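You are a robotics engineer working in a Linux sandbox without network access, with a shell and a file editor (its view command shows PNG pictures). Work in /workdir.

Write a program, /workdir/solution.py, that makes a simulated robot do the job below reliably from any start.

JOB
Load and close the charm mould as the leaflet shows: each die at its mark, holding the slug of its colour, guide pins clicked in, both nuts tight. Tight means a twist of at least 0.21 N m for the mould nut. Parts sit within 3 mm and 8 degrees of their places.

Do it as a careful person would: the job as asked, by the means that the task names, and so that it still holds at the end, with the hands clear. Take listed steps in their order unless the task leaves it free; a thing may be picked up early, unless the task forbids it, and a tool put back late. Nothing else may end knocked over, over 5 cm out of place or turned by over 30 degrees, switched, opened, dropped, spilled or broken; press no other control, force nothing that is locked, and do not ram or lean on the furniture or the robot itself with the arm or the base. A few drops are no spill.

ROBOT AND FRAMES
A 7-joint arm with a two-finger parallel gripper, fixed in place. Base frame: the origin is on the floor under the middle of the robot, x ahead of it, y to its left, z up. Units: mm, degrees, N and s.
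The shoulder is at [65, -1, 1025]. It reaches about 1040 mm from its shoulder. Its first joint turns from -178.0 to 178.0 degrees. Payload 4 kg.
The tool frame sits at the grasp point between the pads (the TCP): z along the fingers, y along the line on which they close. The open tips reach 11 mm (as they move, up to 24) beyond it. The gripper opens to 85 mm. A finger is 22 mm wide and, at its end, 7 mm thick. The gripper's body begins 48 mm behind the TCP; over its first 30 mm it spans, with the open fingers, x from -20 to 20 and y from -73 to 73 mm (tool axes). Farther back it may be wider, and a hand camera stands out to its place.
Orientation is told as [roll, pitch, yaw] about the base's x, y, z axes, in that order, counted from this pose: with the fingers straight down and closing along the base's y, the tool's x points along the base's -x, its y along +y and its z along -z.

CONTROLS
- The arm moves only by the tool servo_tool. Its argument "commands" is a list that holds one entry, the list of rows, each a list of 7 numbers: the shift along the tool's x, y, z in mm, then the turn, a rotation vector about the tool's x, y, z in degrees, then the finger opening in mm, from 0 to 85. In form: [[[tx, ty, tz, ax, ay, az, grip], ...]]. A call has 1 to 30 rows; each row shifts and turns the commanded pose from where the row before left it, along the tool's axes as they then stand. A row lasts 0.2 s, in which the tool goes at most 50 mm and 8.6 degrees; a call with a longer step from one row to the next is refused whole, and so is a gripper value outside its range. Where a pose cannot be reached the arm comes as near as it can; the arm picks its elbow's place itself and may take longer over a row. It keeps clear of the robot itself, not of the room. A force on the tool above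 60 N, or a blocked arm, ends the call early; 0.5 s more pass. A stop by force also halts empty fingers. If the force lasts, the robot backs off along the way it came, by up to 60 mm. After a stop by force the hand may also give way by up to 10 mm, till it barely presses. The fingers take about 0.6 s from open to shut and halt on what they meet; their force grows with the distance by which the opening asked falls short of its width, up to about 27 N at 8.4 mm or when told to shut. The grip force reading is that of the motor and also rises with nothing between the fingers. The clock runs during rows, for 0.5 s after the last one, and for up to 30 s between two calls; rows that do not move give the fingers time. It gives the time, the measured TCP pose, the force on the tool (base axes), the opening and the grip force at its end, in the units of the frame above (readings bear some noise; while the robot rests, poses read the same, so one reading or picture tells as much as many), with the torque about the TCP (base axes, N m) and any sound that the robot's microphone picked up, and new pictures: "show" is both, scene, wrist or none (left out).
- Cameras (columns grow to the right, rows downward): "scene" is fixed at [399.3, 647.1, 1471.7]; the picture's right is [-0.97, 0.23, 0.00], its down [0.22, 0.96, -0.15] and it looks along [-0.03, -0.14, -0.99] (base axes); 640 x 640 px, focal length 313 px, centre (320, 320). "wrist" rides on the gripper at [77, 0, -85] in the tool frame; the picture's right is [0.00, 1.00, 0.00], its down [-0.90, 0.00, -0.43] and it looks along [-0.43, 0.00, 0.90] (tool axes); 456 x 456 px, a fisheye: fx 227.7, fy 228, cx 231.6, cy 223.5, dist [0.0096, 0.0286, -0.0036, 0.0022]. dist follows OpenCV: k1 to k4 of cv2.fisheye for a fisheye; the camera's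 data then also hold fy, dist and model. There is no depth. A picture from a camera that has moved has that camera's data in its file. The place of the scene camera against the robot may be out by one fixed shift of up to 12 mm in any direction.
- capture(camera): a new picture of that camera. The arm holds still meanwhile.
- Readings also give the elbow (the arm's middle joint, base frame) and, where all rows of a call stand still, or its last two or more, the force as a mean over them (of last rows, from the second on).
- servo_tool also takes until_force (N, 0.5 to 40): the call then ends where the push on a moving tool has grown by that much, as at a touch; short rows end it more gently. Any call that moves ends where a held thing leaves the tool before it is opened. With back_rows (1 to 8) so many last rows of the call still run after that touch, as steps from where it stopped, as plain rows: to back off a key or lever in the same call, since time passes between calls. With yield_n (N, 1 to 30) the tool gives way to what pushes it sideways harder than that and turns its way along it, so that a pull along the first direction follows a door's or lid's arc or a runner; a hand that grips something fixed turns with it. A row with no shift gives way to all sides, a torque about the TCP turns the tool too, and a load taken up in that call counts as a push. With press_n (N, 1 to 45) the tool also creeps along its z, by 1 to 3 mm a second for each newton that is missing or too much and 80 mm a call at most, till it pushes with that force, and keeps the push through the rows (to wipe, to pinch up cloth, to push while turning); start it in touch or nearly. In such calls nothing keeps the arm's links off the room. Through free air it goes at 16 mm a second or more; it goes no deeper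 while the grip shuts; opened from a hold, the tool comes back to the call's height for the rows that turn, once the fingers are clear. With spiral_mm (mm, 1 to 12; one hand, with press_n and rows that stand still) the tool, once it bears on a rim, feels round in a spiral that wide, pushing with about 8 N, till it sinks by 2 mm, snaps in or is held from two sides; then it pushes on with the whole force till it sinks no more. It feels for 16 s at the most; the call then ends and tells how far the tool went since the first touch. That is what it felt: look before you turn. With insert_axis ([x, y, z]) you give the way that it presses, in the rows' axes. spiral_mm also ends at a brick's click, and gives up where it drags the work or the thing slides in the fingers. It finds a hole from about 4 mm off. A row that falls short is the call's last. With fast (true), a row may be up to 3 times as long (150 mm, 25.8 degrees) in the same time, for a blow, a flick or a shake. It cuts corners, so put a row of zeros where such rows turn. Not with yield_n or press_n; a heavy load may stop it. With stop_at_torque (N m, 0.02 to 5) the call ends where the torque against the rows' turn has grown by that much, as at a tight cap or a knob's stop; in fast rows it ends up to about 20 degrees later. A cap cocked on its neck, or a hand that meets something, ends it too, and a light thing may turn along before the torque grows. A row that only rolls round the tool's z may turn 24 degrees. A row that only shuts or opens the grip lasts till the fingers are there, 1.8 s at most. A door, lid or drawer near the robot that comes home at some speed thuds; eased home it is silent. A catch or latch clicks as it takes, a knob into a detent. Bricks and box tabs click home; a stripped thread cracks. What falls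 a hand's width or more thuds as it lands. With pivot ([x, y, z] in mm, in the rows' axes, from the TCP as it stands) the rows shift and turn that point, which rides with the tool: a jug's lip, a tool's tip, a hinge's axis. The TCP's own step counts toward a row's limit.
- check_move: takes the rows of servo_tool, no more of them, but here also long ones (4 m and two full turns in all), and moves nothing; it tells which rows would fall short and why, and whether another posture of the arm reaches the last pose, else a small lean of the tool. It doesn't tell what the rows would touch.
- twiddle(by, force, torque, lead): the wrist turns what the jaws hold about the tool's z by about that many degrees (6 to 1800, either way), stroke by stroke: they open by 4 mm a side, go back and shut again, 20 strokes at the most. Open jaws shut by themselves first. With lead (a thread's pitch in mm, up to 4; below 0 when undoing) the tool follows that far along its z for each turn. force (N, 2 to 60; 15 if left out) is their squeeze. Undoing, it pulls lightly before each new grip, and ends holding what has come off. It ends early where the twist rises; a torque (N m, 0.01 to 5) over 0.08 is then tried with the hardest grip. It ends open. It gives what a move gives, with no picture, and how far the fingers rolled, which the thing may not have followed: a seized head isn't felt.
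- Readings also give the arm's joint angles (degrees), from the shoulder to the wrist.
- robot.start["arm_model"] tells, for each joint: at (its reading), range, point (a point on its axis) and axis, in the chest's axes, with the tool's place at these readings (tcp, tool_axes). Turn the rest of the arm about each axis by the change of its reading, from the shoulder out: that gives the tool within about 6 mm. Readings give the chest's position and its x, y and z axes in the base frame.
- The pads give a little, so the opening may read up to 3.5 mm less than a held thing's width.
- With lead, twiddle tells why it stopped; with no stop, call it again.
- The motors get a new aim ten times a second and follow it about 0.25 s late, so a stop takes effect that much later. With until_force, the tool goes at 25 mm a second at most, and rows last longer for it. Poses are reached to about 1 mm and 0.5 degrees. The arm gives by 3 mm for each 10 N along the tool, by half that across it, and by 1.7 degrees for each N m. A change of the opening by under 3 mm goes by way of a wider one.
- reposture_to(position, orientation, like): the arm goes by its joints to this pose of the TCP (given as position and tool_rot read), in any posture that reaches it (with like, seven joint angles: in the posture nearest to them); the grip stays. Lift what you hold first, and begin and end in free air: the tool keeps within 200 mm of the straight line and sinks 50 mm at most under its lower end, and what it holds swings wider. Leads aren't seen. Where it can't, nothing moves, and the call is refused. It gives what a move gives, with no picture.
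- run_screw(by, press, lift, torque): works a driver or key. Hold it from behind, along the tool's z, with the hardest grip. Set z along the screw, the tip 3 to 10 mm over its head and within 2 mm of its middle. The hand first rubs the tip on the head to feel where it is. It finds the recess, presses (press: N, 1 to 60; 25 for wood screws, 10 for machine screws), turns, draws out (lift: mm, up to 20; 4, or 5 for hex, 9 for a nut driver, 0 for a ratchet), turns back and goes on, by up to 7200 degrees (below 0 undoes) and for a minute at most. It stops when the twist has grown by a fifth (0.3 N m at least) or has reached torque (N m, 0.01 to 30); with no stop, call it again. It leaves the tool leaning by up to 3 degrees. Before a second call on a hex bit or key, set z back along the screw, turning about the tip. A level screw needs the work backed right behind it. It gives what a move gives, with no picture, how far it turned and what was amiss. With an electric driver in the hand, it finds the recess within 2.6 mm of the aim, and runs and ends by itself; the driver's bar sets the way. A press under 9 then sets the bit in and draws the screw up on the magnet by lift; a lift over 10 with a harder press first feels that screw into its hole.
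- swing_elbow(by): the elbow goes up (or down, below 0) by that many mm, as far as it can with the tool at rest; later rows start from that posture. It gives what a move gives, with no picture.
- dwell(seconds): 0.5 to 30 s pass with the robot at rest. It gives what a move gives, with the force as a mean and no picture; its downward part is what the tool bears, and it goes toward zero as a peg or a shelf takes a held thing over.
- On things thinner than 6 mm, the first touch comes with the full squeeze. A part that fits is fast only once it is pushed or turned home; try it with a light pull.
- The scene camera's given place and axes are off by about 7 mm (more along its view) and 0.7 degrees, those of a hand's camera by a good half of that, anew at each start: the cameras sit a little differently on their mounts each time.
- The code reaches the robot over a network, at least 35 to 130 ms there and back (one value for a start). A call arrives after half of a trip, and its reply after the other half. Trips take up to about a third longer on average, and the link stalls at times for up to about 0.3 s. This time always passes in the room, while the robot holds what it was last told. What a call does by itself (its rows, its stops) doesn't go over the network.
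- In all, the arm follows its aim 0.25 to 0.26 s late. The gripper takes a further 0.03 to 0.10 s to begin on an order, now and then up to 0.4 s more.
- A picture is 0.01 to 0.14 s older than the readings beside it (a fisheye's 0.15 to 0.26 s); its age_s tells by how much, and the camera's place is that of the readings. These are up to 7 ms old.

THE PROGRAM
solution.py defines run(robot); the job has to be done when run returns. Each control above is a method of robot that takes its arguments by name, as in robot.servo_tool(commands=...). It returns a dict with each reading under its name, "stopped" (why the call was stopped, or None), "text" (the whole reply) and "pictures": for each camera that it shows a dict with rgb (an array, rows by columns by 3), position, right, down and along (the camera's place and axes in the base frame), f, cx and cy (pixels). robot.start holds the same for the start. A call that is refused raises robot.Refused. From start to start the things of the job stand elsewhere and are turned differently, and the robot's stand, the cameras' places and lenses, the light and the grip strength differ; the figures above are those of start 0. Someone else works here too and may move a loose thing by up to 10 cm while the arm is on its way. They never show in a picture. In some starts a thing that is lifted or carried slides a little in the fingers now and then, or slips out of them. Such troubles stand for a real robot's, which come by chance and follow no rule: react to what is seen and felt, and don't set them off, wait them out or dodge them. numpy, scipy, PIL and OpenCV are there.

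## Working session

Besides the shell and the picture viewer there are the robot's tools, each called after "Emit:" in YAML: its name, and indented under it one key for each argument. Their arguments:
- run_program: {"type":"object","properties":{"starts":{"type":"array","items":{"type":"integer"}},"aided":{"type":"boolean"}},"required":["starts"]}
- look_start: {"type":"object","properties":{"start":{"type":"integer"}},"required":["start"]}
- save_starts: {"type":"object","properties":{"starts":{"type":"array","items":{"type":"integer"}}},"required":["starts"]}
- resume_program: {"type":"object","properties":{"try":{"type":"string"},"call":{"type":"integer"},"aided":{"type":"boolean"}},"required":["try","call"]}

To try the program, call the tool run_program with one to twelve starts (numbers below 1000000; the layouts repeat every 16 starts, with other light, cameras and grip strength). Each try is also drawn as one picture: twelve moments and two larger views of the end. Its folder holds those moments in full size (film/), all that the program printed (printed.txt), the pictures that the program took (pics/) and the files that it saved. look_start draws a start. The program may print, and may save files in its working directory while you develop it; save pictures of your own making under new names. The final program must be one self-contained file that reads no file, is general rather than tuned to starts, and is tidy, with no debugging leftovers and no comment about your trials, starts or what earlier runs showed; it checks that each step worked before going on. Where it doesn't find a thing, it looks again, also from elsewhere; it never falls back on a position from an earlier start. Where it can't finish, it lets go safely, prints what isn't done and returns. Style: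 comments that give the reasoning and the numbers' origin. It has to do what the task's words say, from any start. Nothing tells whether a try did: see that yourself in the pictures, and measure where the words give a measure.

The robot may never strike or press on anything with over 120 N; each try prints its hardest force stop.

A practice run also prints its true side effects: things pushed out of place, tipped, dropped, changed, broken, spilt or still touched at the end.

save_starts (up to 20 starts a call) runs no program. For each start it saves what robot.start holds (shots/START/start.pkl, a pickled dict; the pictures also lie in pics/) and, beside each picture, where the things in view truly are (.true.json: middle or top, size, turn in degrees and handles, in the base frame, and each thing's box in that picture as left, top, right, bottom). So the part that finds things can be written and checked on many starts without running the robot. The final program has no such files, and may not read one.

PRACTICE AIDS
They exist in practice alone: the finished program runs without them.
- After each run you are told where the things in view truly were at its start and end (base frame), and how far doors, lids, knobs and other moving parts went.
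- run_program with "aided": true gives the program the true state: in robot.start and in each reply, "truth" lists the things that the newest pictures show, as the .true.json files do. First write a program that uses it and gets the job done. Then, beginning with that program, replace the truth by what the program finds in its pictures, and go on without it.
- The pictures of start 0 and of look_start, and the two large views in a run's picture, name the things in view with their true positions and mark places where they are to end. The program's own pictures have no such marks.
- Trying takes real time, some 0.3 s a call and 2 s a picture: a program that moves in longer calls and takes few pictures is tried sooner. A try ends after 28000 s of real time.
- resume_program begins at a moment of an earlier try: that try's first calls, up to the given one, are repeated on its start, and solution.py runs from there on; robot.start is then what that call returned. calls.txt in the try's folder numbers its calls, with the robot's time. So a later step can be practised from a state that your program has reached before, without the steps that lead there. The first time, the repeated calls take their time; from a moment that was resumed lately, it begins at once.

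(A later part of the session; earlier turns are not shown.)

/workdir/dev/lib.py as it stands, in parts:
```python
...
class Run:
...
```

```bash
cd /workdir/dev; cat src/h_job.py; cat lib.py hook.py hook1.py hook2.py hook3.py
```

```text
# ---------------------------------------------------------------------------------------------- job

TRIES = 5
PITCH = 1.25
STUD_SHOWS = 6.0   # how far a stud stands out of its nut when the nut meets the collar on a level plate
TIGHT = 0.3        # the 0.21 N m asked for, and a margin for the sensor's noise and for side forces


class Job(Bench):
    def __init__(self, robot):
        super().__init__(robot)
        self.origin = None   # the tool's pose where the held thing was taken
        self.tried = []      # the tool's axes in the grips tried for the present step

    # ---- taking and setting parts

    def fetch(self, thing, seat):
        """Takes the thing in a grip that also suits its seat, and returns the seat as turned for that grip."""
        arm, kind = self.arm, thing.kind
        seats = alike(kind, self.base.pose @ seat)
        thing.pose, grip, seat = plan_move(arm, self.relief(thing), thing, seats, self.tried)
        view = self.travel(thing.pose @ grip + UP * 45, opening=kind.width + 11)
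        if fit(thing, [view], self.things(), shift=(3, 3, 0.1), tilt=(0.1, 0.1, 4)) < kind.sure - 0.15:
            raise Setback(f"the {thing} is not where it was")
        goal = thing.pose @ grip
        self.tried.append(goal.R)
        self.check(arm.settle(goal + UP * (kind.bite + 8)))
        self.check(arm.shift(UP * (goal.p - arm.pose.p), until_force=5, still=1))
        arm.grip(0)
        if not self.grips(kind):
            arm.grip(max(arm.width, kind.width) + 8)
            raise Setback(f"the jaws did not close on the {thing}")
        # The pads centre and square what they hold.
        self.held, self.in_hand, self.origin = thing, Pose(arm.pose.inverse(thing.pose.p) * [1, 0, 1], grip.R.T), arm.pose
        self.check(arm.shift(UP * 24, step=8))
        return self.base.pose.inverse @ seat

    def check_grip(self, view):
        """Measures the held thing. The camera rides with it and can hardly tell depth from tilt, so the place
        known from the grip stands unless a slide explains the picture much better."""
        thing = self.held
        frame = np.c_[np.cross(view.tool.R[:, 1], UP), view.tool.R[:, 1], UP]
        steady = best_fit(thing.kind, thing.colour, [thing.pose], [view], (), frame=frame, shift=(0.15, 0.1, 0.1), tilt=(0.02,) * 3)
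        slid = best_fit(thing.kind, thing.colour, [thing.pose + -UP * by for by in (0, 3, 6)], [view], (), frame=frame,
                        shift=(0.15, 0.1, 4), tilt=(0.02, 1, 0.02))
        pixels = norm(view.project(slid.pose(thing.kind.corners)) - view.project(steady.pose(thing.kind.corners))).max()
        thing.pose = (slid if slid.score > steady.score + 0.2 and pixels > 2.5 else steady).pose
        self.in_hand = view.tool.inverse @ thing.pose

    def check_base(self, view):
        """The base is loose, and every touch may shift it a little."""
        before, hiding = self.base.pose, self.things() + [self.held] * bool(self.held)
        if fit(self.base, [view], hiding, shift=(3, 3, 0.1), tilt=(0.05, 0.05, 1), reaches=(4, 2, 2)) < 0.6:
            starts = [before + before.R @ [x, y, 0] for x in (-5, 0, 5) for y in (-5, 0, 5)]
            found = best_fit(BASE, None, starts, [view], self.things(self.base) + [self.held] * bool(self.held),
                             shift=(5, 5, 0.1), tilt=(0.05, 0.05, 2))
            self.base.pose = found.pose if found.score > 0.45 else before
            if found.score <= 0.45:
                raise Setback("the base is not where it was")

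    def bring(self, seat):
        """Holds the thing just over its seat, and returns the tool's pose for it to sit there."""
        arm, kind = self.arm, self.held.kind

        def goal():
            return self.base.pose @ seat @ self.in_hand.inverse

        # The plate would hide the whole base, so with it the look is taken from the side.
        across = self.base.pose.R[:, 1]
        aside = across * np.sign(across @ (self.board.pose.p - self.base.pose.p)) * (105 if kind is PLATE else 0)
        view = self.travel(goal() + UP * (kind.depth + 14) + aside)
        self.check_grip(view)
        self.check_base(view)
        if kind is PLATE:
            self.check(arm.move(goal() + UP * (kind.depth + 14), step=20))
        elif arm.aim.p[2] > goal().p[2] + kind.depth + 20:
            self.check_base(self.look(arm.path(arm.aim, goal() + UP * (kind.depth + 10), step=20)))
        self.check(arm.settle(goal() + UP * (kind.depth + 3)))
        return goal()

    def wiggle(self, radius):
        """Presses lightly while circling and rocking, till four holes all find their pins and studs."""
        start = self.arm.aim
        poses = [(start + radius * np.sqrt(s) * (turn(UP, 1080 * s) @ X)).turned(turn(UP, 0.8 * np.sin(10 * np.pi * s)), start.p)
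                 for s in np.linspace(0, 1, 26, endpoint=False)]
        self.arm.press(2.5, -UP, poses + [start])

    def lower(self, goal):
        """Lowers the held thing by feel, and returns how far short of the goal it stays."""
        arm, kind = self.arm, self.held.kind

        def short():
            self.check()
            return arm.pose.p[2] - goal.p[2]

        arm.shift(-UP * (short() + 3), step=4, until_force=3.5)
        if kind is PLATE:
            for radius in (1.2, 2, 3, 2):
                if short() > 2:
                    self.wiggle(radius)
        else:
            # A pin meets its catch 6 mm before its seat.
            stuck = 8 if kind is PIN else min(0.6 * kind.depth, 4)
            if short() > stuck:
                arm.press(4, -UP)
            if short() > stuck:
                arm.press(6, -UP, spiral_mm=4)
        if kind is not PIN and short() > 2:
            arm.shift(-UP * (short() + 4), step=2, until_force=8)
        return short()

    def let_go(self):
        """Opens a little, rises and looks back."""
        arm, thing = self.arm, self.held
        thing.pose, self.held = arm.pose @ self.in_hand, None
        arm.grip(thing.kind.width + 7)
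        return self.look(arm.path(arm.aim, arm.aim + UP * (thing.kind.bite + 30), step=15))

    def insert(self, seat):
        arm, thing = self.arm, self.held
        for _ in range(3):
            goal = self.bring(seat)
            short = self.lower(goal)
            if thing.kind is PIN and short < 8:
                # The catch takes about 14 N; the pin starts to slide in the pads at about as much.
                arm.shift(-UP * (short + 10), step=2, until_force=16, still=1)
                return self.let_go()
            if short < 2.5:
                return self.let_go()
            self.check(arm.shift(UP * (thing.kind.depth + 12 - short), step=6))
        raise Setback(f"the {thing} does not go in")

    def touch(self, top, axes, opening, newtons):
        """Comes down on a small top with the fingertips' lowest edge, and returns the height at which they stop."""
        arm = self.arm
        edge = axes @ [-11 * np.clip(axes[2, 0] / 0.15, -1, 1), 0, fingertip(opening)]
        arm.grip(opening)
        self.check(arm.settle(Pose(top + UP * 7 - edge, axes)))
        arm.shift(-UP * (14 + 0.3 * newtons), step=3, until_force=newtons)
        height = arm.pose.p[2] + edge[2]
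        self.check(arm.move(Pose(top + UP * 10 - edge, axes), step=15))
        return height

    def push_home(self, pin, seat):
        """Clicks in a pin that stands on its catch."""
        top = self.base.pose(seat([0, 0, PIN.top]))
        axes = min((hand_axes(yaw, lean) for yaw in range(0, 360, 30) for lean in (0, 22, 33)),
                   key=lambda R: pose_cost(self.arm, self.relief(pin), Pose(top - R[:, 2] * 24, R), hand_points(0)))
        self.check_base(self.travel(Pose(top + UP * 25 - axes[:, 2] * 24, axes), opening=0))
        top = self.base.pose(seat([0, 0, PIN.top + 4]))
        height = self.touch(top, axes, 0, 24)
        if "snap" not in self.arm.heard and abs(height - top[2] + 4) > 1.5:
            raise Setback("the pin does not click in")
        pin.pose = self.base.pose @ seat
        return self.look()

    def misfit(self, thing, seat):
        """How far the thing is from its seat, sideways and upward, and by how many degrees it tilts."""
        off = (self.base.pose @ seat).inverse @ thing.pose
        return norm(off.p[:2]), off.p[2], min(angle(off.R[:, 2], way) for way in (UP, -UP))

    def confirm(self, thing, seat, view):
        """Makes sure by a picture, or in doubt by three, that the thing sits in its seat."""
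        self.check_base(view)
        views = [view]
        for ways in ((), (-110, 110)):
            views += self.views_round(self.base.pose(seat.p), 130, ways)
            # Colour is no help here: a slug stands in a die of its own colour.
            seen = best_fit(thing.kind, None, [self.base.pose @ seat], views, self.things(thing), shift=(0.5, 0.5, 1), tilt=(1, 1, 1))
            aside, above, tilt = self.misfit(seen, seat)
            thing.pose = seen.pose
            if seen.score > thing.kind.sure - 0.2 and aside < 2.5 and abs(above) < 2.8 and tilt < 6:
                thing.seat = seat
                return
        raise Setback(f"the {thing} does not sit in its place")

    def install(self, kind, colour, x, y):
        seat = Pose((x, y, kind.seat))
        loose = [part for part in self.parts if part.kind is kind and part.colour == colour and not part.seat]
        if not loose:
            raise Setback(f"the {Thing(kind, seat, colour)} is not to be seen")
        thing = min(loose, key=lambda part: self.misfit(part, seat)[0])
        aside, above, tilt = self.misfit(thing, seat)
        self.arm.heard = ""
        if aside < 2.5 and tilt < 6 and above < (8 if kind is PIN else 2.5):
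            view = self.view_of(thing.pose.p, UP * 150)
        else:
            seat = self.fetch(thing, seat)
            view = self.insert(seat)
        if kind is PIN and "snap" not in self.arm.heard:
            view = self.push_home(thing, seat)
        self.confirm(thing, seat, view)

    # ---- the nuts

    def reach_nut(self, nut):
        """Goes to over the nut; returns the grip and the yaws of a stroke."""
        places = [self.base.pose([*nut.seat.p[:2], z]) for z in (NUT.seat, STUD_TOP - STUD_SHOWS - NUT.top - 1)]
        grip, yaws = nut.strokes = getattr(nut, "strokes", None) or plan_strokes(self.arm, self.relief(nut), places)
        self.check_base(self.travel(Pose(places[0] + UP * 25, turn(UP, yaws[0])) @ grip, opening=NUT.width + 8))
        return grip, yaws

    def play(self, nut, grip, yaws):
        """Feels how far the nut still has to go: the tips come down on the nut, and then on the stud."""
        axes = turn(UP, yaws[0]) @ grip.R
        stud = self.base.pose([*nut.seat.p[:2], STUD_TOP])
        shows = self.touch(stud + UP * 2, axes, 0, 3) - self.touch(stud - UP * 2, axes, 14, 3)
        nut.seat.p[2] = STUD_TOP - shows - NUT.top
        return STUD_SHOWS - shows

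    def screw(self, nut, grip, yaws, degrees, brisk):
        """Turns the nut down by so many degrees, stroke by stroke. Returns whether it went tight before that."""
        arm = self.arm
        centre = self.base.pose(nut.seat.p)
        # An upright hand only rolls, which it can do three times as fast.
        brisk = brisk and grip.R[2, 2] < -0.999
        options = dict(fast=True) if brisk else {}

        def stroke(first, last):
            count = int(np.ceil(abs(last - first) / (22.6 if brisk else 7.6))) or 1
            return [Pose(centre, turn(UP, yaw)) @ grip for yaw in np.linspace(first, last, count + 1)[1:]]

        arm.grip(NUT.width + 8)
        self.check(arm.settle(stroke(yaws[0], yaws[0])[0] + UP * 14))
        self.check(arm.shift(-UP * 14, until_force=5))
        centre[:2] = (arm.aim @ grip.inverse).p[:2]
        stops = 0
        while degrees > 1 and stops < 2:
            arm.grip(0)
            if not self.grips(NUT):
                arm.grip(NUT.width + 8)
                raise Setback("the jaws did not close on the nut")
            free = arm.follow(stroke(yaws[0], max(yaws[-1], yaws[0] - degrees)), stop_at_torque=TIGHT, **options)
            self.check(free or "torque" in str(arm.reply["stopped"]))
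            turned = wrap(yaws[0] - heading((arm.pose @ grip.inverse).R[:, 0]) - 120) + 120
            degrees -= max(turned, 15)
            stops = 0 if free else stops + 1 if turned < 35 else 1
            nut.seat.p[2] = max(nut.seat.p[2] - PITCH * turned / 360, STUD_TOP - STUD_SHOWS - NUT.top - 1)
            centre[2] = self.base.pose(nut.seat.p)[2]
            if free:
                # The arm gives by 0.15 mm a newton sideways; the side force points to the stud's true place.
                centre[:2] += 0.1 * np.array(arm.reply["contact_force"])[:2]
            arm.grip(NUT.width + 8)
            self.check(arm.follow(stroke(yaws[0] - turned, yaws[0]), **options))
        self.check(arm.shift(UP * 30, step=15))
        return stops == 2

    def nut_at(self, stud):
        return next(part for part in self.parts if part.kind is NUT and part.seat and norm(part.seat.p[:2] - stud) < 1)

    def run_down(self, stud):
        """Spins the nut down till it almost meets its collar.

        The plate rests only on the slugs, so one nut alone would tip it and lift its other end.
        """
        nut = self.nut_at(stud)
        grip, yaws = self.reach_nut(nut)
        play = nut.seat.p[2] + NUT.top - STUD_TOP + STUD_SHOWS
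        for reserve in (1.0, 0.2, 0.2):
            self.screw(nut, grip, yaws, 360 * (play - reserve) / PITCH, brisk=True)
            play = self.play(nut, grip, yaws)
            if play < 0.6:
                return
        raise Setback("the nut does not run down")

    def tighten(self, stud):
        nut = self.nut_at(stud)
        if not self.screw(nut, *self.reach_nut(nut), 720, brisk=False):
            raise Setback("the nut does not get tight")

    # ---- the whole

    def free_hand(self):
        """Puts back what is held, and lifts the hand clear of all that stands on the table."""
        arm = self.arm
        arm.aim = arm.pose
        if self.held and self.grips(self.held.kind):
            self.travel(self.origin + UP * 25)
            arm.settle(self.origin + UP * 18)
            if self.held.kind is PIN:
                self.lower(self.origin)
            else:
                arm.shift(-UP * 24, step=4, until_force=3.5)
            self.let_go()
        self.held = None
        lowest = arm.pose(hand_points(round(arm.width)))[:, 2].min()
        arm.shift(UP * max(self.table + 100 - lowest, 1), step=20)

    def persist(self, step, *arguments):
        """Does a step; after a setback it frees the hand, looks the table over and tries again."""
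        self.tried = []
        for attempt in range(TRIES):
            try:
                if attempt:
                    spot = np.array([*self.arm.pose([0, 0, 24])[:2], self.table + 10])
                    self.free_hand()
                    self.take_stock(spot, attempt - 1)
                return step(*arguments)
            except (Setback, self.arm.robot.Refused) as setback:
                print(f"Setback: {setback}.")
        raise Setback("no try worked")

    def steps(self):
        """The leaflet's steps in their order."""
        pockets = list(zip(self.base.marks, POCKETS))
        steps = [(f"the {colour} {kind.name}", self.install, kind, colour, x, 0) for kind in (DIE, SLUG) for colour, x in pockets]
        for kind, places in ((PIN, PIN_HOLES), (PLATE, [(0, 0)]), (COLLAR, STUDS), (NUT, STUDS)):
            steps += [(f"a {kind.name}", self.install, kind, None, *place) for place in places]
        steps += [("running a nut down", self.run_down, stud) for stud in STUDS[::-1]]
        # Tightening one nut may ease the other, so the first is tried once more.
        return steps + [("tightening a nut", self.tighten, STUDS[k]) for k in (0, 1, 0)]

    def work(self):
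        for aside in (0, -12, 12, -30):
            try:
                self.survey(aside)
                break
            except Setback as setback:
                print(f"Setback: {setback}.")
        else:
            print("Nothing is done: the mould and its parts were not found.")
            return
        steps = self.steps()
        try:
            while steps:
                self.persist(*steps[0][1:])
                steps.pop(0)
        except Setback:
            print("Not done:", ", ".join(step[0] for step in steps) + ".")
        try:
            self.free_hand()
        except Setback:
            self.arm.grip(self.arm.width + 10)


def run(robot):
    Job(robot).work()
import glob,pickle,time,sys,os
os.environ.setdefault('OMP_NUM_THREADS','1'); os.environ.setdefault('OPENBLAS_NUM_THREADS','1')
exec(compile(''.join(open(f).read() for f in sorted(glob.glob('/workdir/dev/src/*.py'))),'/workdir/dev/all.py','exec'))
open('/workdir/dev/all.py','w').write(''.join(open(f).read() for f in sorted(glob.glob('/workdir/dev/src/*.py'))))
np.set_printoptions(precision=2,suppress=True,linewidth=170)
def logs(pat='0[01][09]'):
    return sorted(glob.glob(f'/workdir/runs/{pat}_start*/log.pkl'),key=lambda s:int(s.split('start')[1].split('/')[0]))
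def reply(l): return dict(l['read'],pictures=dict(wrist=l['pic']))
def load(f,n=10):
    log=pickle.load(open(f,'rb')); r=reply(log[0]); pic=log[0]['pic']
    C=np.array([pic[k] for k in ('right','down','along')]).T
    m0=Pose((np.array(pic['position'])-r['position'])@C)
    cf=f.replace('log.pkl','cal.pkl')
    if os.path.exists(cf): p,R,cloud=pickle.load(open(cf,'rb')); m=Pose(p,R)
    else:
        m,cloud=calibrate([View(reply(l),m0) for l in log[:n]],m0); pickle.dump((m.p,m.R,cloud),open(cf,'wb'))
    log[0]['truth']=log[0]['read']['truth']
    return log,[View(reply(l),m) for l in log],m,cloud
def truths(log,rng):
    T=[]
    for i in rng:
        for t in log[i]['truth']:
            if not any(o['name']==t['name'] and norm(np.array(o['centre'])-t['centre'])<8 for o in T): T.append(t)
    return T
def thing_of(t):
    n=t['name']; c=np.array(t['centre'],float); R=turn(UP,t.get('yaw',0))
    if 'die' in n: return Thing(DIE,Pose(c,R),dict(h='red',s='yellow',f='blue',b='green')[n[0]])
    if 'base' in n: return Thing(BASE,Pose(c-[0,0,16.6],R))
    if 'plate' in n: return Thing(PLATE,Pose(c-[0,0,11],R))
    if 'board' in n: return Thing(BOARD,Pose([c[0],c[1],784.5],R))
    for k,K in (('slug',SLUG),('pin',PIN),('collar',COLLAR),('nut',NUT)):
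        if k in n: return Thing(K,Pose(c,R))
def draw(v,things,sc=3,box=None,others=None):
    im=cv2.resize((v.rgb[...,::-1]*255*(0.6+0.4*v.maps['clear'][...,None]/255)).astype(np.uint8),None,fx=sc,fy=sc,interpolation=cv2.INTER_CUBIC)
    for t in things:
        p,_,_=model_edges(t,v,things if others is None else others)
        for q in v.project(p): cv2.circle(im,tuple(((q+.5)*sc-.5).round().astype(int).tolist()),1 if sc>2 else 0,(255,0,255),-1)
    if box is not None:
        c,h=box; im=cv2.getRectSubPix(im,(int(2*h*sc),int(2*h*sc)),tuple(map(float,(v.project(c)+.5)*sc)))
    return im
def sheet(ims,cols,out='/workdir/pics/a.png'):
    ims=list(ims)
    while len(ims)%cols: ims.append(np.zeros_like(ims[0]))
    cv2.imwrite(out,np.vstack([np.hstack(ims[i:i+cols]) for i in range(0,len(ims),cols)]))
KINDS={k.name:k for k in (BASE,BOARD,LEAFLET,DIE,SLUG,PIN,PLATE,COLLAR,NUT)}
class Run:
    def __init__(s,name):
        s.name=name; s.log=pickle.load(open(glob.glob(f'/workdir/runs/{name}*/log.pkl')[0],'rb'))
        s.states=[i for i,l in enumerate(s.log) if l['call']=='state']
        pic=s.log[0]['reply']['pictures']['wrist']; C=np.array([pic[k] for k in ('right','down','along')]).T
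        s.m0=s.mount=Pose((np.array(pic['position'])-s.log[0]['reply']['position'])@C)
        if s.states: s.mount=Pose(*s.log[s.states[0]]['mount']); s.table=s.log[s.states[0]]['table']
        s.pics=[i for i,l in enumerate(s.log) if l['call']!='state' and i and 'wrist' in l['reply'].get('pictures',{})]
    def view(s,i): return View(s.log[i]['reply'],s.mount)
    def survey(s): return [s.view(i) for i in s.pics if i<s.states[0]]
    def things(s,k=0):
        out=[]
        for n,c,p,R,sc,*seat in s.log[s.states[k]]['things']:
            t=Thing(KINDS[n],Pose(p,R),c); t.score=sc; t.seat=Pose(*seat[0]) if seat and seat[0] else None; out.append(t)
        return out
    def truth(s,idx):
        T=[]
        for i in idx:
            for t in s.log[i]['reply'].get('truth') or []:
                if 'yaw' in t and not any(o['name']==t['name'] and norm(np.array(o['centre'])-t['centre'])<8 for o in T): T.append(t)
        out=[]
        for t in T:
            th=thing_of(t)
            if th: th.tilt=t['tilt']; out.append(th)
        return out


# ======== DEV HOOK
import pickle as _pk, time as _tm, traceback as _tb
np.set_printoptions(precision=2, suppress=True, linewidth=200)
_LOG = []; _TXT = open('dbg.txt', 'w'); _TRUTH = []
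def say(*a):
    print(*[round(float(x), 2) if isinstance(x, (float, np.floating)) else x for x in a], file=_TXT, flush=True)
def _note(T):
    for t in T or []:
        if t['name'] not in ('mould base', 'pressure plate') and 'die' not in t['name']:
            c = [o for o in _TRUTH if o['name'] == t['name'] and norm(np.array(o['centre']) - t['centre']) < 12]
        else: c = [o for o in _TRUTH if o['name'] == t['name']]
        for o in c: _TRUTH.remove(o)
        _TRUTH.append(t)
def thing_of(t):
    n = t['name']; c = np.array(t['centre'], float); R = turn(UP, t.get('yaw', 0))
    if 'die' in n: return Thing(DIE, Pose(c, R), dict(h='red', s='yellow', f='blue', b='green')[n[0]])
    if 'base' in n: return Thing(BASE, Pose(c - [0, 0, 16.6], R))
    if 'plate' in n: return Thing(PLATE, Pose(c - [0, 0, 11], R))
    for k, K in (('slug', SLUG), ('pin', PIN), ('collar', COLLAR), ('nut', NUT)):
        if k in n: return Thing(K, Pose(c, R))
def terr(th):
    T = _LAST[0] if _LAST[0] else []
    c = [(thing_of(t), t) for t in T]; c = [(o, t) for o, t in c if o and o.kind is th.kind and (th.kind is not DIE or o.colour == th.colour)]
    if not c: return '-'
    o, t = min(c, key=lambda o: norm(o[0].pose.p - th.pose.p))
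    return f"err{(th.pose.p - o.pose.p).round(1)} tilt {angle(th.pose.R[:,2],UP):.0f}/{t['tilt']}" + (f" yaw{wrap(4*(heading(th.pose.R[:,0])-t['yaw']))/4:.1f}" if not th.kind.round else '')
_LAST = [None]
class _Spy:
    def __init__(s, r): s.r = r; s.start = r.start; s.Refused = r.Refused; _note(r.start.get('truth')); _LOG.append(dict(call='start', reply=r.start))
    def __getattr__(s, name):
        def f(**k):
            r = _TAMPER[0](s.r, name, k) if _TAMPER[0] else getattr(s.r, name)(**k)
            if r.get('pictures'): _note(r.get('truth')); _LAST[0] = r.get('truth')
            _LOG.append(dict(call=name, args=k, reply={a: b for a, b in r.items() if a != 'arm_model' and (a != 'truth' or r.get('pictures'))}))
            o = {a: b for a, b in k.items() if a not in ('commands', 'show', 'like', 'position', 'orientation', 'insert_axis')}
            x = {a: (b[:70] if isinstance(b, str) else b) for a, b in r.items() if a not in ('clock', 'position', 'tool_rot', 'contact_force', 'ft_torque', 'grip_width', 'finger_force', 'stopped', 'text', 'pictures', 'joint angles', 'elbow', 'chest position', 'chest axes', 'truth', 'arm_model', 'mean force', "joints allow a turn about the tool's z of")}
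            say(f'    [{len(_LOG)-1}]', r.get('clock'), name[:5], len(k['commands'][0]) if 'commands' in k else '', o or '', r.get('position'), r.get('tool_rot'), 'F', r.get('mean force', r.get('contact_force')), 'T', r.get('ft_torque'), 'w', r.get('grip_width'), 'j3', (r.get('joint angles') or [0]*3)[2], x or '', 'PIC' if r.get('pictures') else '')
            return r
        return f
_fit = fit
def fit(thing, views, *a, **k):
    p0 = thing.pose; s = _fit(thing, views, *a, **k)
    if len(views) == 1 and k.get('tilt') == (0.1, 0.1, 4): say('  hover', thing, s, 'moved', thing.pose.p - p0.p, terr(thing))
    return s
_JOB = [None]; _TAMPER = [None]
def _wrap(cls, name, show=None):
    f = getattr(cls, name)
    def g(self, *a, **k):
        t = _tm.process_time(); say(f'> {name}', *[str(x) for x in a if isinstance(x, (Thing, float, int))], 'call', len(_LOG))
        try: r = f(self, *a, **k)
        except Setback as e: say(f'< {name} SETBACK', e); raise
        say(f'< {name} cpu', _tm.process_time() - t, show(self, r, *a) if show else '')
        return r
    setattr(cls, name, g)
def _state(job):
    _LOG.append(dict(call='state', mount=(job.mount.p, job.mount.R), table=job.table, things=[(t.kind.name, t.colour, t.pose.p.copy(), t.pose.R.copy(), t.score, t.seat and (t.seat.p.copy(), t.seat.R)) for t in job.things()]))
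import json as _js
def _fmt(t): return f'{t} {t.score:.2f} {terr(t)}'
_survey = Bench.survey
def survey(self, aside):
    _survey(self, aside); _LAST[0] = list(_TRUTH); _JOB[0] = self
    say('mount', self.mount.p, rotvec(self.mount.R), 'table', self.table, 'marks', self.base.marks, 'leaflet', self.leaflet and (self.leaflet.pose.p, self.leaflet.score))
    for t in self.things(): say('  ', _fmt(t))
    _state(self)
    TT = [t for t in map(thing_of, _TRUTH) if t and t.kind is not BASE]
    bad = [t for t in self.parts if not any(o.kind is t.kind and norm(o.pose.p - t.pose.p) < 5 for o in TT)]
    if TT and bad or len(self.parts) != 15 or not self.leaflet: print('survey bad', list(map(str, bad)), len(self.parts), bool(self.leaflet))
Bench.survey = survey
_stock = Bench.take_stock
def take_stock(self, spot, more):
    say('> stock', spot, more, 'call', len(_LOG)); _state(self); t0 = _tm.process_time()
    _stock(self, spot, more); _state(self); say('< stock cpu', _tm.process_time() - t0, len(self.parts))
    for t in self.things():
        if not t.seat: say('  ', _fmt(t))
Bench.take_stock = take_stock
_wrap(Job, 'fetch', lambda s, r, *a: f'lean {angle(s.arm.aim.R[:,2],-UP):.0f}')
_wrap(Job, 'lower', lambda s, r, *a: f'short {r:.1f}')
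_wrap(Job, 'confirm', lambda s, r, t, seat, v: 'off %.1f %.1f %.1f' % s.misfit(t, seat))
_wrap(Job, 'push_home')
_wrap(Job, 'reach_nut', lambda s, r, *a: f'lean {angle(r[0].R[:,2],-UP):.0f} {np.ptp(r[1])}')
_wrap(Job, 'play', lambda s, r, *a: f'play {r:.2f}')
_wrap(Job, 'screw', lambda s, r, *a: f'tight {r}')
_wrap(Job, 'free_hand')
_grip = Job.check_grip
def check_grip(self, view):
    a = self.in_hand; _grip(self, view); d = a.inverse @ self.in_hand
    say('  grip', self.held, self.in_hand.p - a.p, rotvec(d.R), terr(self.held))
    if norm(d.p) > 2: print('slid', self.held, d.p.round(1), terr(self.held))
Job.check_grip = check_grip
_base = Job.check_base
def check_base(self, view):
    a = self.base.pose; _base(self, view); say('  base', self.base.score, self.base.pose.p - a.p, terr(self.base))
Job.check_base = check_base
def run(robot):
    try:
        job = Job(_Spy(robot)); job.work()
        if '_after' in globals(): _after(job)
        if robot.start.get('truth'):
            job.view_of(job.base.pose.p, UP * 260); _state(job); B = [t for t in _LAST[0] if t['name'] == 'mould base'][0]; P = thing_of(B).pose.inverse
            say('END', ' '.join(f"{t['name'].split()[-1][:3]}{P(t['centre']).round(0).astype(int).tolist()}t{t['tilt']}" for t in _LAST[0] if 'yaw' in t and thing_of(t) and t is not B))
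    except Exception: print(_tb.format_exc()[-700:])
    _pk.dump(_LOG, open('log.pkl', 'wb'))
_BASES = {0: [327.0, 625.0], 1: [285.0, 592.0], 2: [205.0, 693.0], 3: [246.0, 616.0], 4: [143.0, 578.0], 5: [127.0, 692.0], 6: [286.0, 619.0], 7: [224.0, 672.0], 8: [237.0, 516.0], 9: [284.0, 680.0], 10: [169.0, 569.0], 11: [162.0, 503.0], 12: [320.0, 569.0], 13: [268.0, 649.0], 14: [236.0, 504.0], 15: [243.0, 579.0]}
def _layout(robot):
    b = [t for t in robot.start['truth'] if t['name'] == 'mould base'][0]['centre'][:2]
    return min(_BASES, key=lambda k: norm(np.array(_BASES[k]) - b))
_COUNT = {}
def _tamper(r, name, k):
    job = _JOB[0]
    if name == 'servo_tool' and job and job.held and k.get('show') == 'wrist' and len(k['commands'][0]) >= 7:
        n = job.held.kind.name; _COUNT[n] = _COUNT.get(n, 0) + 1
        f = FAULTS.get(_layout(r), {}).get((n, _COUNT[n]))
        if f is not None:
            rows = k['commands'][0]; m = max(int(f * (len(rows) - 2)), 1)
            r.servo_tool(commands=[rows[:m] + [[0] * 6 + [job.held.kind.width + 14]]], show='none')
            rep = dict(r.servo_tool(commands=[[[0] * 7]], show='none')); rep['stopped'] = 'dropped'; say('> INJECT', n, f); say('< INJECT')
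            return rep
    return getattr(r, name)(**k)
_TAMPER[0] = _tamper
FAULTS = {5: {('pin', 1): 0.5, ('slug', 2): 0.9}, 14: {('pin', 2): 0.25, ('die', 2): 0.5}}
def _after(job):
    global TIGHT
    if _layout(job.arm.robot) not in (0, 8): return
    nut = job.nut_at(STUDS[1])
    g = job.reach_nut(nut)
    for TIGHT in (0.42, 0.6, 1.0):
        job.arm.heard = ''; print('limit', TIGHT, job.screw(nut, *g, 135, brisk=False), job.arm.heard)
```

```bash
cd /workdir/dev; cat dg.py; ls /workdir/runs | tail -15; grep -n "reach_nut" /workdir/runs/014_start72/dbg.txt | head
```

```text
import sys,re,glob
f=glob.glob(f'/workdir/runs/{sys.argv[1]}*/dbg.txt')[0]; L=open(f).read().split('\n')
def sh(l):
    l=re.sub(r"'stopped in row (\d+)': .(the force on the tool changed|it sank|the torque against|[^,}]{0,40})[^}]*",lambda m:f'STOP{m[1]} {m[2][:22] if "force on" not in m[2] else "f"}',l)
    l=l.replace("'the tool went since the first touch'",'went').replace("'","").replace('servo','').replace(', ',',').replace('until_force: ','uf').replace('stop_at_torque: ','sat')
    if 'T' not in sys.argv: l=re.sub(r' T \[[^]]*\]','',l)
    return re.sub(r' j3 \S+','',re.sub(r' +',' ',l))
if len(sys.argv)==2:
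    o=''
    for l in L:
        if l[:1] in '<>' and l:
            l=re.sub(r'cpu \S+','',l)
            if l[0]=='>': o+=('\n' if re.search('fetch|stock|reach_nut|INJ',l) else '')+(' '+l[2:].replace('call ','@') if re.search('fetch|stock|reach_nut|INJ|push',l) else '')
            else: o+=' '+' '.join(l.split()[2:])
        elif l.startswith('END'): o+='\n'+l
    print(re.sub(r' +',' ',o))
else:
    on=False
    for l in L:
        m=re.match(r'\s+\[(\d+)\]',l)
        if m: on=int(sys.argv[2])<=int(m[1])<=int(sys.argv[3])
        if on and not l.startswith('> '): print(sh(l))
012_start40
012_start43
012_start46
013_start48
013_start50
013_start53
013_start54
013_start56
013_start62
014_start64
014_start66
014_start69
014_start70
014_start72
014_start78
445:> reach_nut nut call 254
448:< reach_nut cpu 9.67 lean 12 225.0
525:> reach_nut nut call 323
529:< reach_nut cpu 6.64 lean 12 225.0
612:> reach_nut nut call 399
616:< reach_nut cpu 0.2 lean 12 225.0
632:> reach_nut nut call 414
635:< reach_nut cpu 0.23 lean 12 225.0
651:> reach_nut nut call 428
654:< reach_nut cpu 0.22 lean 12 225.0
```

```bash
cd /workdir/dev; python dg.py 014_start72 399 470 T | cut -c1-260; python - <<'E'
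from lib import *
r=Run('014_start72')
seen=set()
for l in r.log:
    if l['call']=='state' or 'args' not in l: continue
    rep=l['reply']
    key=tuple(sorted(k for k in rep if k not in ('clock','position','tool_rot','contact_force','ft_torque','grip_width','finger_force','stopped','text','pictures','joint angles','elbow','chest position','chest axes','truth')))
    import re
    key=tuple(re.sub(r'\d+','N',k) for k in key)+tuple(sorted(k for k in l['args'] if k not in('commands','show')))
    if key not in seen:
        seen.add(key); print(key,'\n   ',rep['stopped'],'|', {k:rep[k] for k in rep if k not in ('clock','position','tool_rot','contact_force','ft_torque','grip_width','finger_force','stopped','text','pictures','joint angles','elbow','chest position','chest axes','truth')})
E
```

```text
 [399] 908.3 1 [174.8,426.2,903.3] [0.1,-12.1,7.9] F [-0.1,-0.7,1.3] T [0.0,-0.02,0.01] w 13.9 
 [400] 909.5 3 [169.7,426.0,911.8] [0.1,-12.1,7.9] F [-0.03,-0.14,0.45] T [0.01,0.0,0.03] w 36.0 PIC
 base 0.87 [-0.09 0.05 0. ] err[1.1 0.6 0.5] tilt 0/0 yaw-0.0
< reach_nut cpu 0.2 lean 12 225.0
 [401] 910.4 1 [169.7,426.0,911.7] [0.1,-12.1,7.9] F [0.05,0.29,0.22] T [0.0,-0.01,0.0] w 36.0 
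 [402] 911.5 3 [169.3,425.8,887.7] [0.0,-12.1,7.9] F [0.0,-0.8,-0.4] T [-0.01,0.06,0.0] w 36.0 
 [403] 912.5 2 [170.8,425.7,887.9] [0.1,-12.1,7.9] F [0.3,-0.9,0.5] T [0.02,-0.02,0.0] w 36.0 
 [404] 913.6 1 {uf5} [170.8,425.8,874.7] [0.0,-12.1,7.9] F [0.0,0.7,0.1] T [0.01,0.0,0.0] w 36.0 
 [405] 914.5 1 [170.8,425.9,874.8] [0.0,-12.1,8.3] F [0.02,0.6,0.03] T [-0.06,0.01,0.19] w 26.9 
 [406] 915.5 30 {sat0.3} [173.1,425.9,874.8] [0.0,-12.3,5.3] F [3.3,0.9,-0.5] T [0.21,-0.03,0.2] w 26.4 {STOP2 the torque grew by the} 
 [407] 916.4 1 [170.6,425.4,874.8] [0.1,-12.3,5.3] F [1.01,0.22,0.22] T [-0.01,0.0,0.02] w 35.2 
 [408] 917.2 1 [172.0,426.1,873.9] [-0.1,-11.7,8.0] F [-0.5,-0.2,0.6] T [-0.02,0.01,-0.02] w 35.2 
 [409] 918.1 1 [171.9,426.1,874.0] [-0.1,-11.7,8.1] F [-0.02,-0.14,-0.26] T [-0.02,0.1,0.04] w 26.2 
 [410] 919.0 30 {sat0.3} [172.8,425.8,874.1] [0.1,-11.9,6.1] F [2.1,0.1,0.4] T [0.03,0.0,-0.15] w 26.2 {STOP2 the torque grew by the} 
 [411] 920.0 1 [171.8,426.1,874.3] [0.1,-11.9,6.6] F [0.29,0.25,-0.13] T [0.01,0.0,0.0] w 36.0 
 [412] 920.7 1 [170.1,425.8,873.6] [-0.4,-11.7,8.7] F [0.4,0.5,0.1] T [0.0,0.02,-0.01] w 36.0 
 [413] 921.7 2 [170.7,425.9,904.0] [-0.3,-11.7,8.7] F [0.0,-0.4,-0.7] T [0.02,-0.01,0.01] w 36.0 
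< screw cpu 0.06 tight True
 [414] 924.2 9 [306.3,606.6,906.0] [-0.1,12.0,0.7] F [0.28,0.16,0.19] T [-0.01,0.02,0.0] w 36.0 PIC
 base 0.68 [-0.01 -0.61 -0.01] err[ 1.1 -0. 0.5] tilt 0/0 yaw0.3
< reach_nut cpu 0.23 lean 12 225.0
 [415] 925.1 1 [306.3,606.6,906.3] [0.0,12.0,0.7] F [-0.2,0.13,-0.19] T [0.01,-0.01,-0.02] w 36.0 
 [416] 926.1 2 [304.5,606.6,889.1] [-0.1,12.0,0.7] F [-0.4,-0.1,0.3] T [-0.02,0.0,0.0] w 36.0 
 [417] 927.0 2 [305.0,605.5,888.0] [0.0,12.0,0.7] F [-0.8,-0.1,0.5] T [0.04,0.02,-0.01] w 36.0 
 [418] 928.1 1 {uf5} [305.1,605.8,872.6] [0.0,12.0,0.7] F [0.2,-0.3,0.0] T [-0.01,0.02,0.02] w 36.0 
 [419] 929.1 1 [304.4,605.2,872.5] [-0.1,12.0,0.7] F [0.21,-1.69,0.37] T [-0.04,0.03,-0.03] w 27.6 
 [420] 934.2 30 {sat0.3} [305.6,607.6,872.4] [-0.1,12.1,-73.2] F [-0.9,0.6,-0.2] T [0.06,0.02,-0.23] w 25.9 {STOP11 the torque grew by the} 
 [421] 935.2 1 [305.9,607.8,872.8] [0.0,12.1,-73.0] F [-0.11,-0.08,-0.39] T [0.01,0.03,-0.01] w 35.9 
 [422] 937.8 10 [306.6,604.2,874.1] [0.2,12.1,0.8] F [0.2,0.4,1.1] T [0.01,-0.02,0.01] w 35.9 
 [423] 938.7 1 [306.7,604.9,874.3] [0.3,12.1,0.8] F [0.28,1.58,0.1] T [0.08,0.0,0.03] w 27.4 
 [424] 940.1 30 {sat0.3} [306.9,604.9,874.2] [0.2,12.2,-16.1] F [-0.3,0.3,0.2] T [0.05,0.05,-0.06] w 27.4 {STOP3 the torque grew by the} 
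 [425] 941.0 1 [306.9,604.9,874.2] [0.2,12.2,-15.6] F [-0.11,0.17,-0.08] T [0.02,0.03,-0.01] w 35.6 
 [426] 942.2 3 [306.5,604.5,874.0] [0.2,12.1,0.7] F [1.2,0.9,-0.2] T [0.02,0.01,0.01] w 35.6 
 [427] 943.1 2 [305.0,604.5,904.8] [0.1,12.0,0.6] F [-0.5,-0.6,0.1] T [0.01,0.0,-0.02] w 35.6 
< screw cpu 0.08 tight True
 [428] 945.8 9 [171.2,423.3,906.3] [0.0,-12.1,8.5] F [-0.08,-0.15,0.32] T [0.02,0.01,-0.01] w 35.6 PIC
 base 0.87 [-0.14 0.39 -0.01] err[-0.1 0.3 0.5] tilt 0/0 yaw-0.1
< reach_nut cpu 0.22 lean 12 225.0
 [429] 946.6 1 [171.4,423.5,906.2] [-0.1,-12.0,8.5] F [-0.14,0.05,-0.37] T [-0.01,-0.02,-0.04] w 35.6 
 [430] 947.6 2 [170.9,424.3,887.8] [-0.1,-12.0,8.5] F [-0.9,0.6,1.1] T [-0.02,-0.02,0.01] w 35.6 
 [431] 948.5 2 [170.2,425.6,887.8] [0.0,-12.0,8.5] F [0.5,0.1,0.4] T [0.02,0.03,0.03] w 35.6 
 [432] 949.7 1 {uf5} [169.9,424.9,874.5] [-0.1,-12.0,8.5] F [-0.2,0.5,0.5] T [-0.02,0.0,-0.01] w 35.6 
 [433] 950.6 1 [170.0,425.8,874.7] [0.0,-12.0,8.4] F [0.32,1.52,0.14] T [-0.03,-0.04,-0.07] w 26.0 
 [434] 951.5 30 {sat0.3} [171.0,425.4,874.6] [0.2,-12.3,5.9] F [2.8,1.2,-0.6] T [-0.04,0.01,-0.08] w 26.0 {STOP2 the torque grew by the} 
 [435] 952.5 1 [169.7,424.7,874.6] [0.2,-12.3,5.9] F [0.73,0.48,-0.02] T [-0.02,0.01,-0.01] w 36.0 
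 [436] 953.2 1 [167.8,425.6,874.8] [-0.1,-11.9,8.3] F [-0.2,-0.5,-0.7] T [0.03,-0.04,-0.03] w 36.0 
 [437] 954.2 1 [167.7,425.4,874.8] [-0.2,-11.8,8.2] F [0.04,-0.87,0.2] T [-0.18,-0.07,-0.14] w 26.0 
 [438] 955.1 30 {sat0.3} [168.0,425.5,874.7] [-0.3,-11.9,6.1] F [-0.5,-0.2,-0.1] T [0.14,-0.1,0.05] w 26.0 {STOP2 the torque grew by the} 
 [439] 956.0 1 [168.0,425.6,874.8] [-0.3,-11.9,6.1] F [-0.02,-0.18,-0.37] T [-0.01,0.0,0.0] w 35.2 
 [440] 956.8 1 [169.4,426.3,874.8] [-0.3,-11.8,8.0] F [-0.4,0.4,-0.6] T [-0.01,-0.01,0.02] w 35.2 
 [441] 957.8 2 [168.6,425.8,905.4] [-0.1,-11.9,8.0] F [-0.1,0.5,0.5] T [-0.03,0.01,-0.01] w 35.2 
< screw cpu 0.06 tight True
 [442] 958.5 1 [168.6,425.9,905.2] [-0.2,-11.9,8.0] F [-0.4,0.4,0.5] T [-0.01,-0.02,-0.01] w 35.2 
< free_hand cpu 0.01 
 [443] 961.1 9 [306.1,607.0,908.4] [-0.1,11.9,0.5] F [-0.06,-0.02,0.32] T [0.0,0.02,0.02] w 35.2 PIC
 base 0.68 [ 0.19 -0.13 -0.01] err[0.1 0.2 0.4] tilt 0/0 yaw0.3
< reach_nut cpu 0.24 lean 12 225.0
 [444] 961.9 1 [305.9,606.9,908.7] [-0.1,11.9,0.5] F [0.01,-0.13,-0.17] T [-0.01,0.01,-0.02] w 35.2 
 [445] 963.1 3 [305.0,604.8,887.0] [-0.1,11.9,0.5] F [-0.4,-0.1,0.5] T [0.02,-0.01,0.01] w 35.2 
 [446] 964.0 2 [305.0,604.8,887.0] [-0.1,11.9,0.5] F [-0.1,-0.6,0.1] T [0.0,-0.03,0.0] w 35.2 
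 [447] 965.2 1 {uf5} [306.7,604.8,872.4] [-0.1,11.9,0.5] F [0.3,0.0,-0.5] T [-0.01,0.01,-0.02] w 34.8 
 [448] 966.1 1 [306.5,605.0,872.8] [-0.1,11.9,0.5] F [-0.39,0.39,0.35] T [0.04,-0.07,-0.02] w 25.7 
 [449] 968.5 18 {sat0.42} [306.4,605.1,872.7] [0.1,12.3,-29.6] F [-0.2,-0.1,-0.1] T [-0.01,-0.01,-0.33] w 25.6 {STOP5 the torque grew by the} 
 [450] 969.5 1 [306.4,605.2,872.8] [0.1,12.3,-29.0] F [-0.28,-0.04,0.04] T [0.0,0.0,-0.02] w 34.9 
 [451] 970.9 4 [305.8,604.5,874.0] [0.2,11.9,0.9] F [-0.2,0.5,-0.7] T [-0.01,0.0,-0.05] w 34.9 
 [452] 971.8 1 [306.7,605.0,874.8] [0.1,11.9,0.9] F [0.24,-0.64,0.72] T [0.03,-0.05,-0.02] w 27.6 
 [453] 974.3 14 {sat0.42} [306.8,605.1,874.3] [-0.1,12.3,-45.7] F [-1.7,-0.7,-0.6] T [-0.01,0.06,-0.32] w 25.8 {STOP8 the torque grew by the} 
 [454] 975.2 1 [306.9,605.2,874.3] [-0.1,12.3,-45.1] F [-0.78,-0.11,0.48] T [-0.01,0.0,-0.02] w 34.9 
 [455] 977.2 7 [306.9,605.4,873.8] [0.4,11.9,1.3] F [0.2,-0.3,-0.4] T [0.01,0.02,0.0] w 35.0 
 [456] 978.3 1 [306.8,605.1,874.0] [0.1,12.0,1.0] F [-0.13,-0.36,1.38] T [0.0,-0.02,-0.12] w 25.9 
 [457] 979.3 8 {sat0.42} [306.5,605.1,873.9] [0.2,12.0,-4.2] F [0.2,1.8,0.8] T [0.01,0.02,-0.29] w 25.9 {STOP3 the torque grew by the} 
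 [458] 980.3 1 [306.5,605.1,873.8] [0.2,11.9,-3.6] F [0.2,0.21,0.14] T [-0.04,-0.01,0.03] w 35.4 
 [459] 981.0 1 [306.5,603.9,873.1] [0.3,11.9,1.1] F [0.4,0.5,-0.3] T [-0.04,-0.02,-0.02] w 35.4 
 [460] 982.0 2 [305.4,604.2,904.3] [0.3,11.9,1.0] F [-0.4,-0.1,-0.4] T [0.0,-0.03,0.01] w 35.4 
< screw cpu 0.09 tight True
 [461] 982.7 1 [305.7,604.0,903.8] [0.2,11.9,1.0] F [-0.13,-0.08,-0.34] T [0.01,-0.03,-0.01] w 35.4 
 [462] 983.7 2 [305.4,604.3,888.1] [0.2,11.9,1.0] F [-0.4,-0.6,-0.1] T [-0.01,-0.05,0.02] w 35.4 
 [463] 984.6 2 [305.4,605.2,887.7] [0.2,11.9,1.0] F [0.3,-0.3,-0.4] T [0.02,0.0,0.01] w 34.9 
 [464] 985.8 1 {uf5} [305.5,605.1,872.7] [0.2,11.9,1.0] F [-0.1,-0.1,-0.6] T [-0.01,0.04,-0.01] w 34.9 
 [465] 986.7 1 [306.3,605.2,873.5] [0.0,11.9,0.8] F [-0.26,-2.01,1.41] T [-0.02,0.03,-0.12] w 26.5 
 [466] 988.4 18 {sat0.6} [305.3,605.6,873.5] [0.1,11.8,-23.3] F [-0.7,-0.8,0.2] T [0.03,0.05,-0.06] w 26.1 {STOP4 the torque grew by the} 
 [467] 989.3 1 [305.2,605.7,873.5] [0.1,11.8,-23.3] F [0.15,-0.04,-0.09] T [-0.02,0.01,-0.02] w 34.9 
 [468] 990.7 4 [304.7,606.7,873.1] [0.3,11.9,0.7] F [-0.3,-0.5,1.1] T [0.0,-0.02,0.0] w 34.9 
 [469] 991.6 1 [305.6,605.2,874.0] [-0.3,11.9,0.5] F [0.1,-2.42,0.7] T [0.06,-0.02,0.0] w 28.1 
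 [470] 993.4 15 {sat0.6} [303.0,607.8,873.5] [-0.3,11.9,-34.4] F [-2.0,0.0,0.2] T [-0.1,0.1,0.25] w 26.4 {STOP6 the torque grew by the} 
("joints allow a turn about the tool's z of", 'mean force') 
    None | {'mean force': [0.06, 0.08, -0.16], "joints allow a turn about the tool's z of": [280.0, -70.0]}
('like', 'orientation', 'position') 
    None | {}
("joints allow a turn about the tool's z of",) 
    None | {"joints allow a turn about the tool's z of": [260.0, -210.0]}
("joints allow a turn about the tool's z of", 'until_force') 
    None | {"joints allow a turn about the tool's z of": [260.0, -210.0]}
("joints allow a turn about the tool's z of", 'stopped in row N', 'until_force') 
    stopped in row 5: the force on the tool changed by as much as was asked; the commanded pose now lies on the row's line, as far along as the tool got | {"joints allow a turn about the tool's z of": [200.0, -260.0], 'stopped in row 5': "the force on the tool changed by as much as was asked; the commanded pose now lies on the row's line, as far along as the tool got"}
("joints allow a turn about the tool's z of", 'mean force', 'insert_axis', 'press_n') 
    None | {'mean force': [-0.02, -1.2, 2.49], "joints allow a turn about the tool's z of": [190.0, -250.0]}
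("joints allow a turn about the tool's z of", 'mean force', 'stopped in row N', 'the tool went since the first touch', 'insert_axis', 'press_n', 'spiral_mm') 
    stopped in row 3: it sank and bears again, or is held from two sides; the commanded pose is now the measured one | {'mean force': [-0.4, -1.5, 3.89], "joints allow a turn about the tool's z of": [190.0, -250.0], 'the tool went since the first touch': [-0.1, -0.4, -8.9], 'stopped in row 3': 'it sank and bears again, or is held from two sides; the commanded pose is now the measured one'}
("joints allow a turn about the tool's z of", 'mean force', 'the tool went since the first touch', 'insert_axis', 'press_n', 'spiral_mm') 
    None | {'mean force': [-0.41, -0.74, 5.07], "joints allow a turn about the tool's z of": [190.0, -240.0], 'the tool went since the first touch': [1.3, -0.7, 0.0]}
('heard', "joints allow a turn about the tool's z of", 'until_force') 
    None | {"joints allow a turn about the tool's z of": [250.0, -210.0], 'heard': 'snap'}
("joints allow a turn about the tool's z of", 'stopped in row N') 
    stopped in row 9: the held thing left the tool; the commanded pose is now the measured one | {"joints allow a turn about the tool's z of": [250.0, -190.0], 'stopped in row 9': 'the held thing left the tool; the commanded pose is now the measured one'}
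("joints allow a turn about the tool's z of", 'stop_at_torque') 
    None | {"joints allow a turn about the tool's z of": [70.0, -300.0]}
("joints allow a turn about the tool's z of", 'stopped in row N', 'stop_at_torque') 
    stopped in row 13: the torque grew by the amount asked; the commanded pose is now the measured one | {"joints allow a turn about the tool's z of": [250.0, -210.0], 'stopped in row 13': 'the torque grew by the amount asked; the commanded pose is now the measured one'}
```

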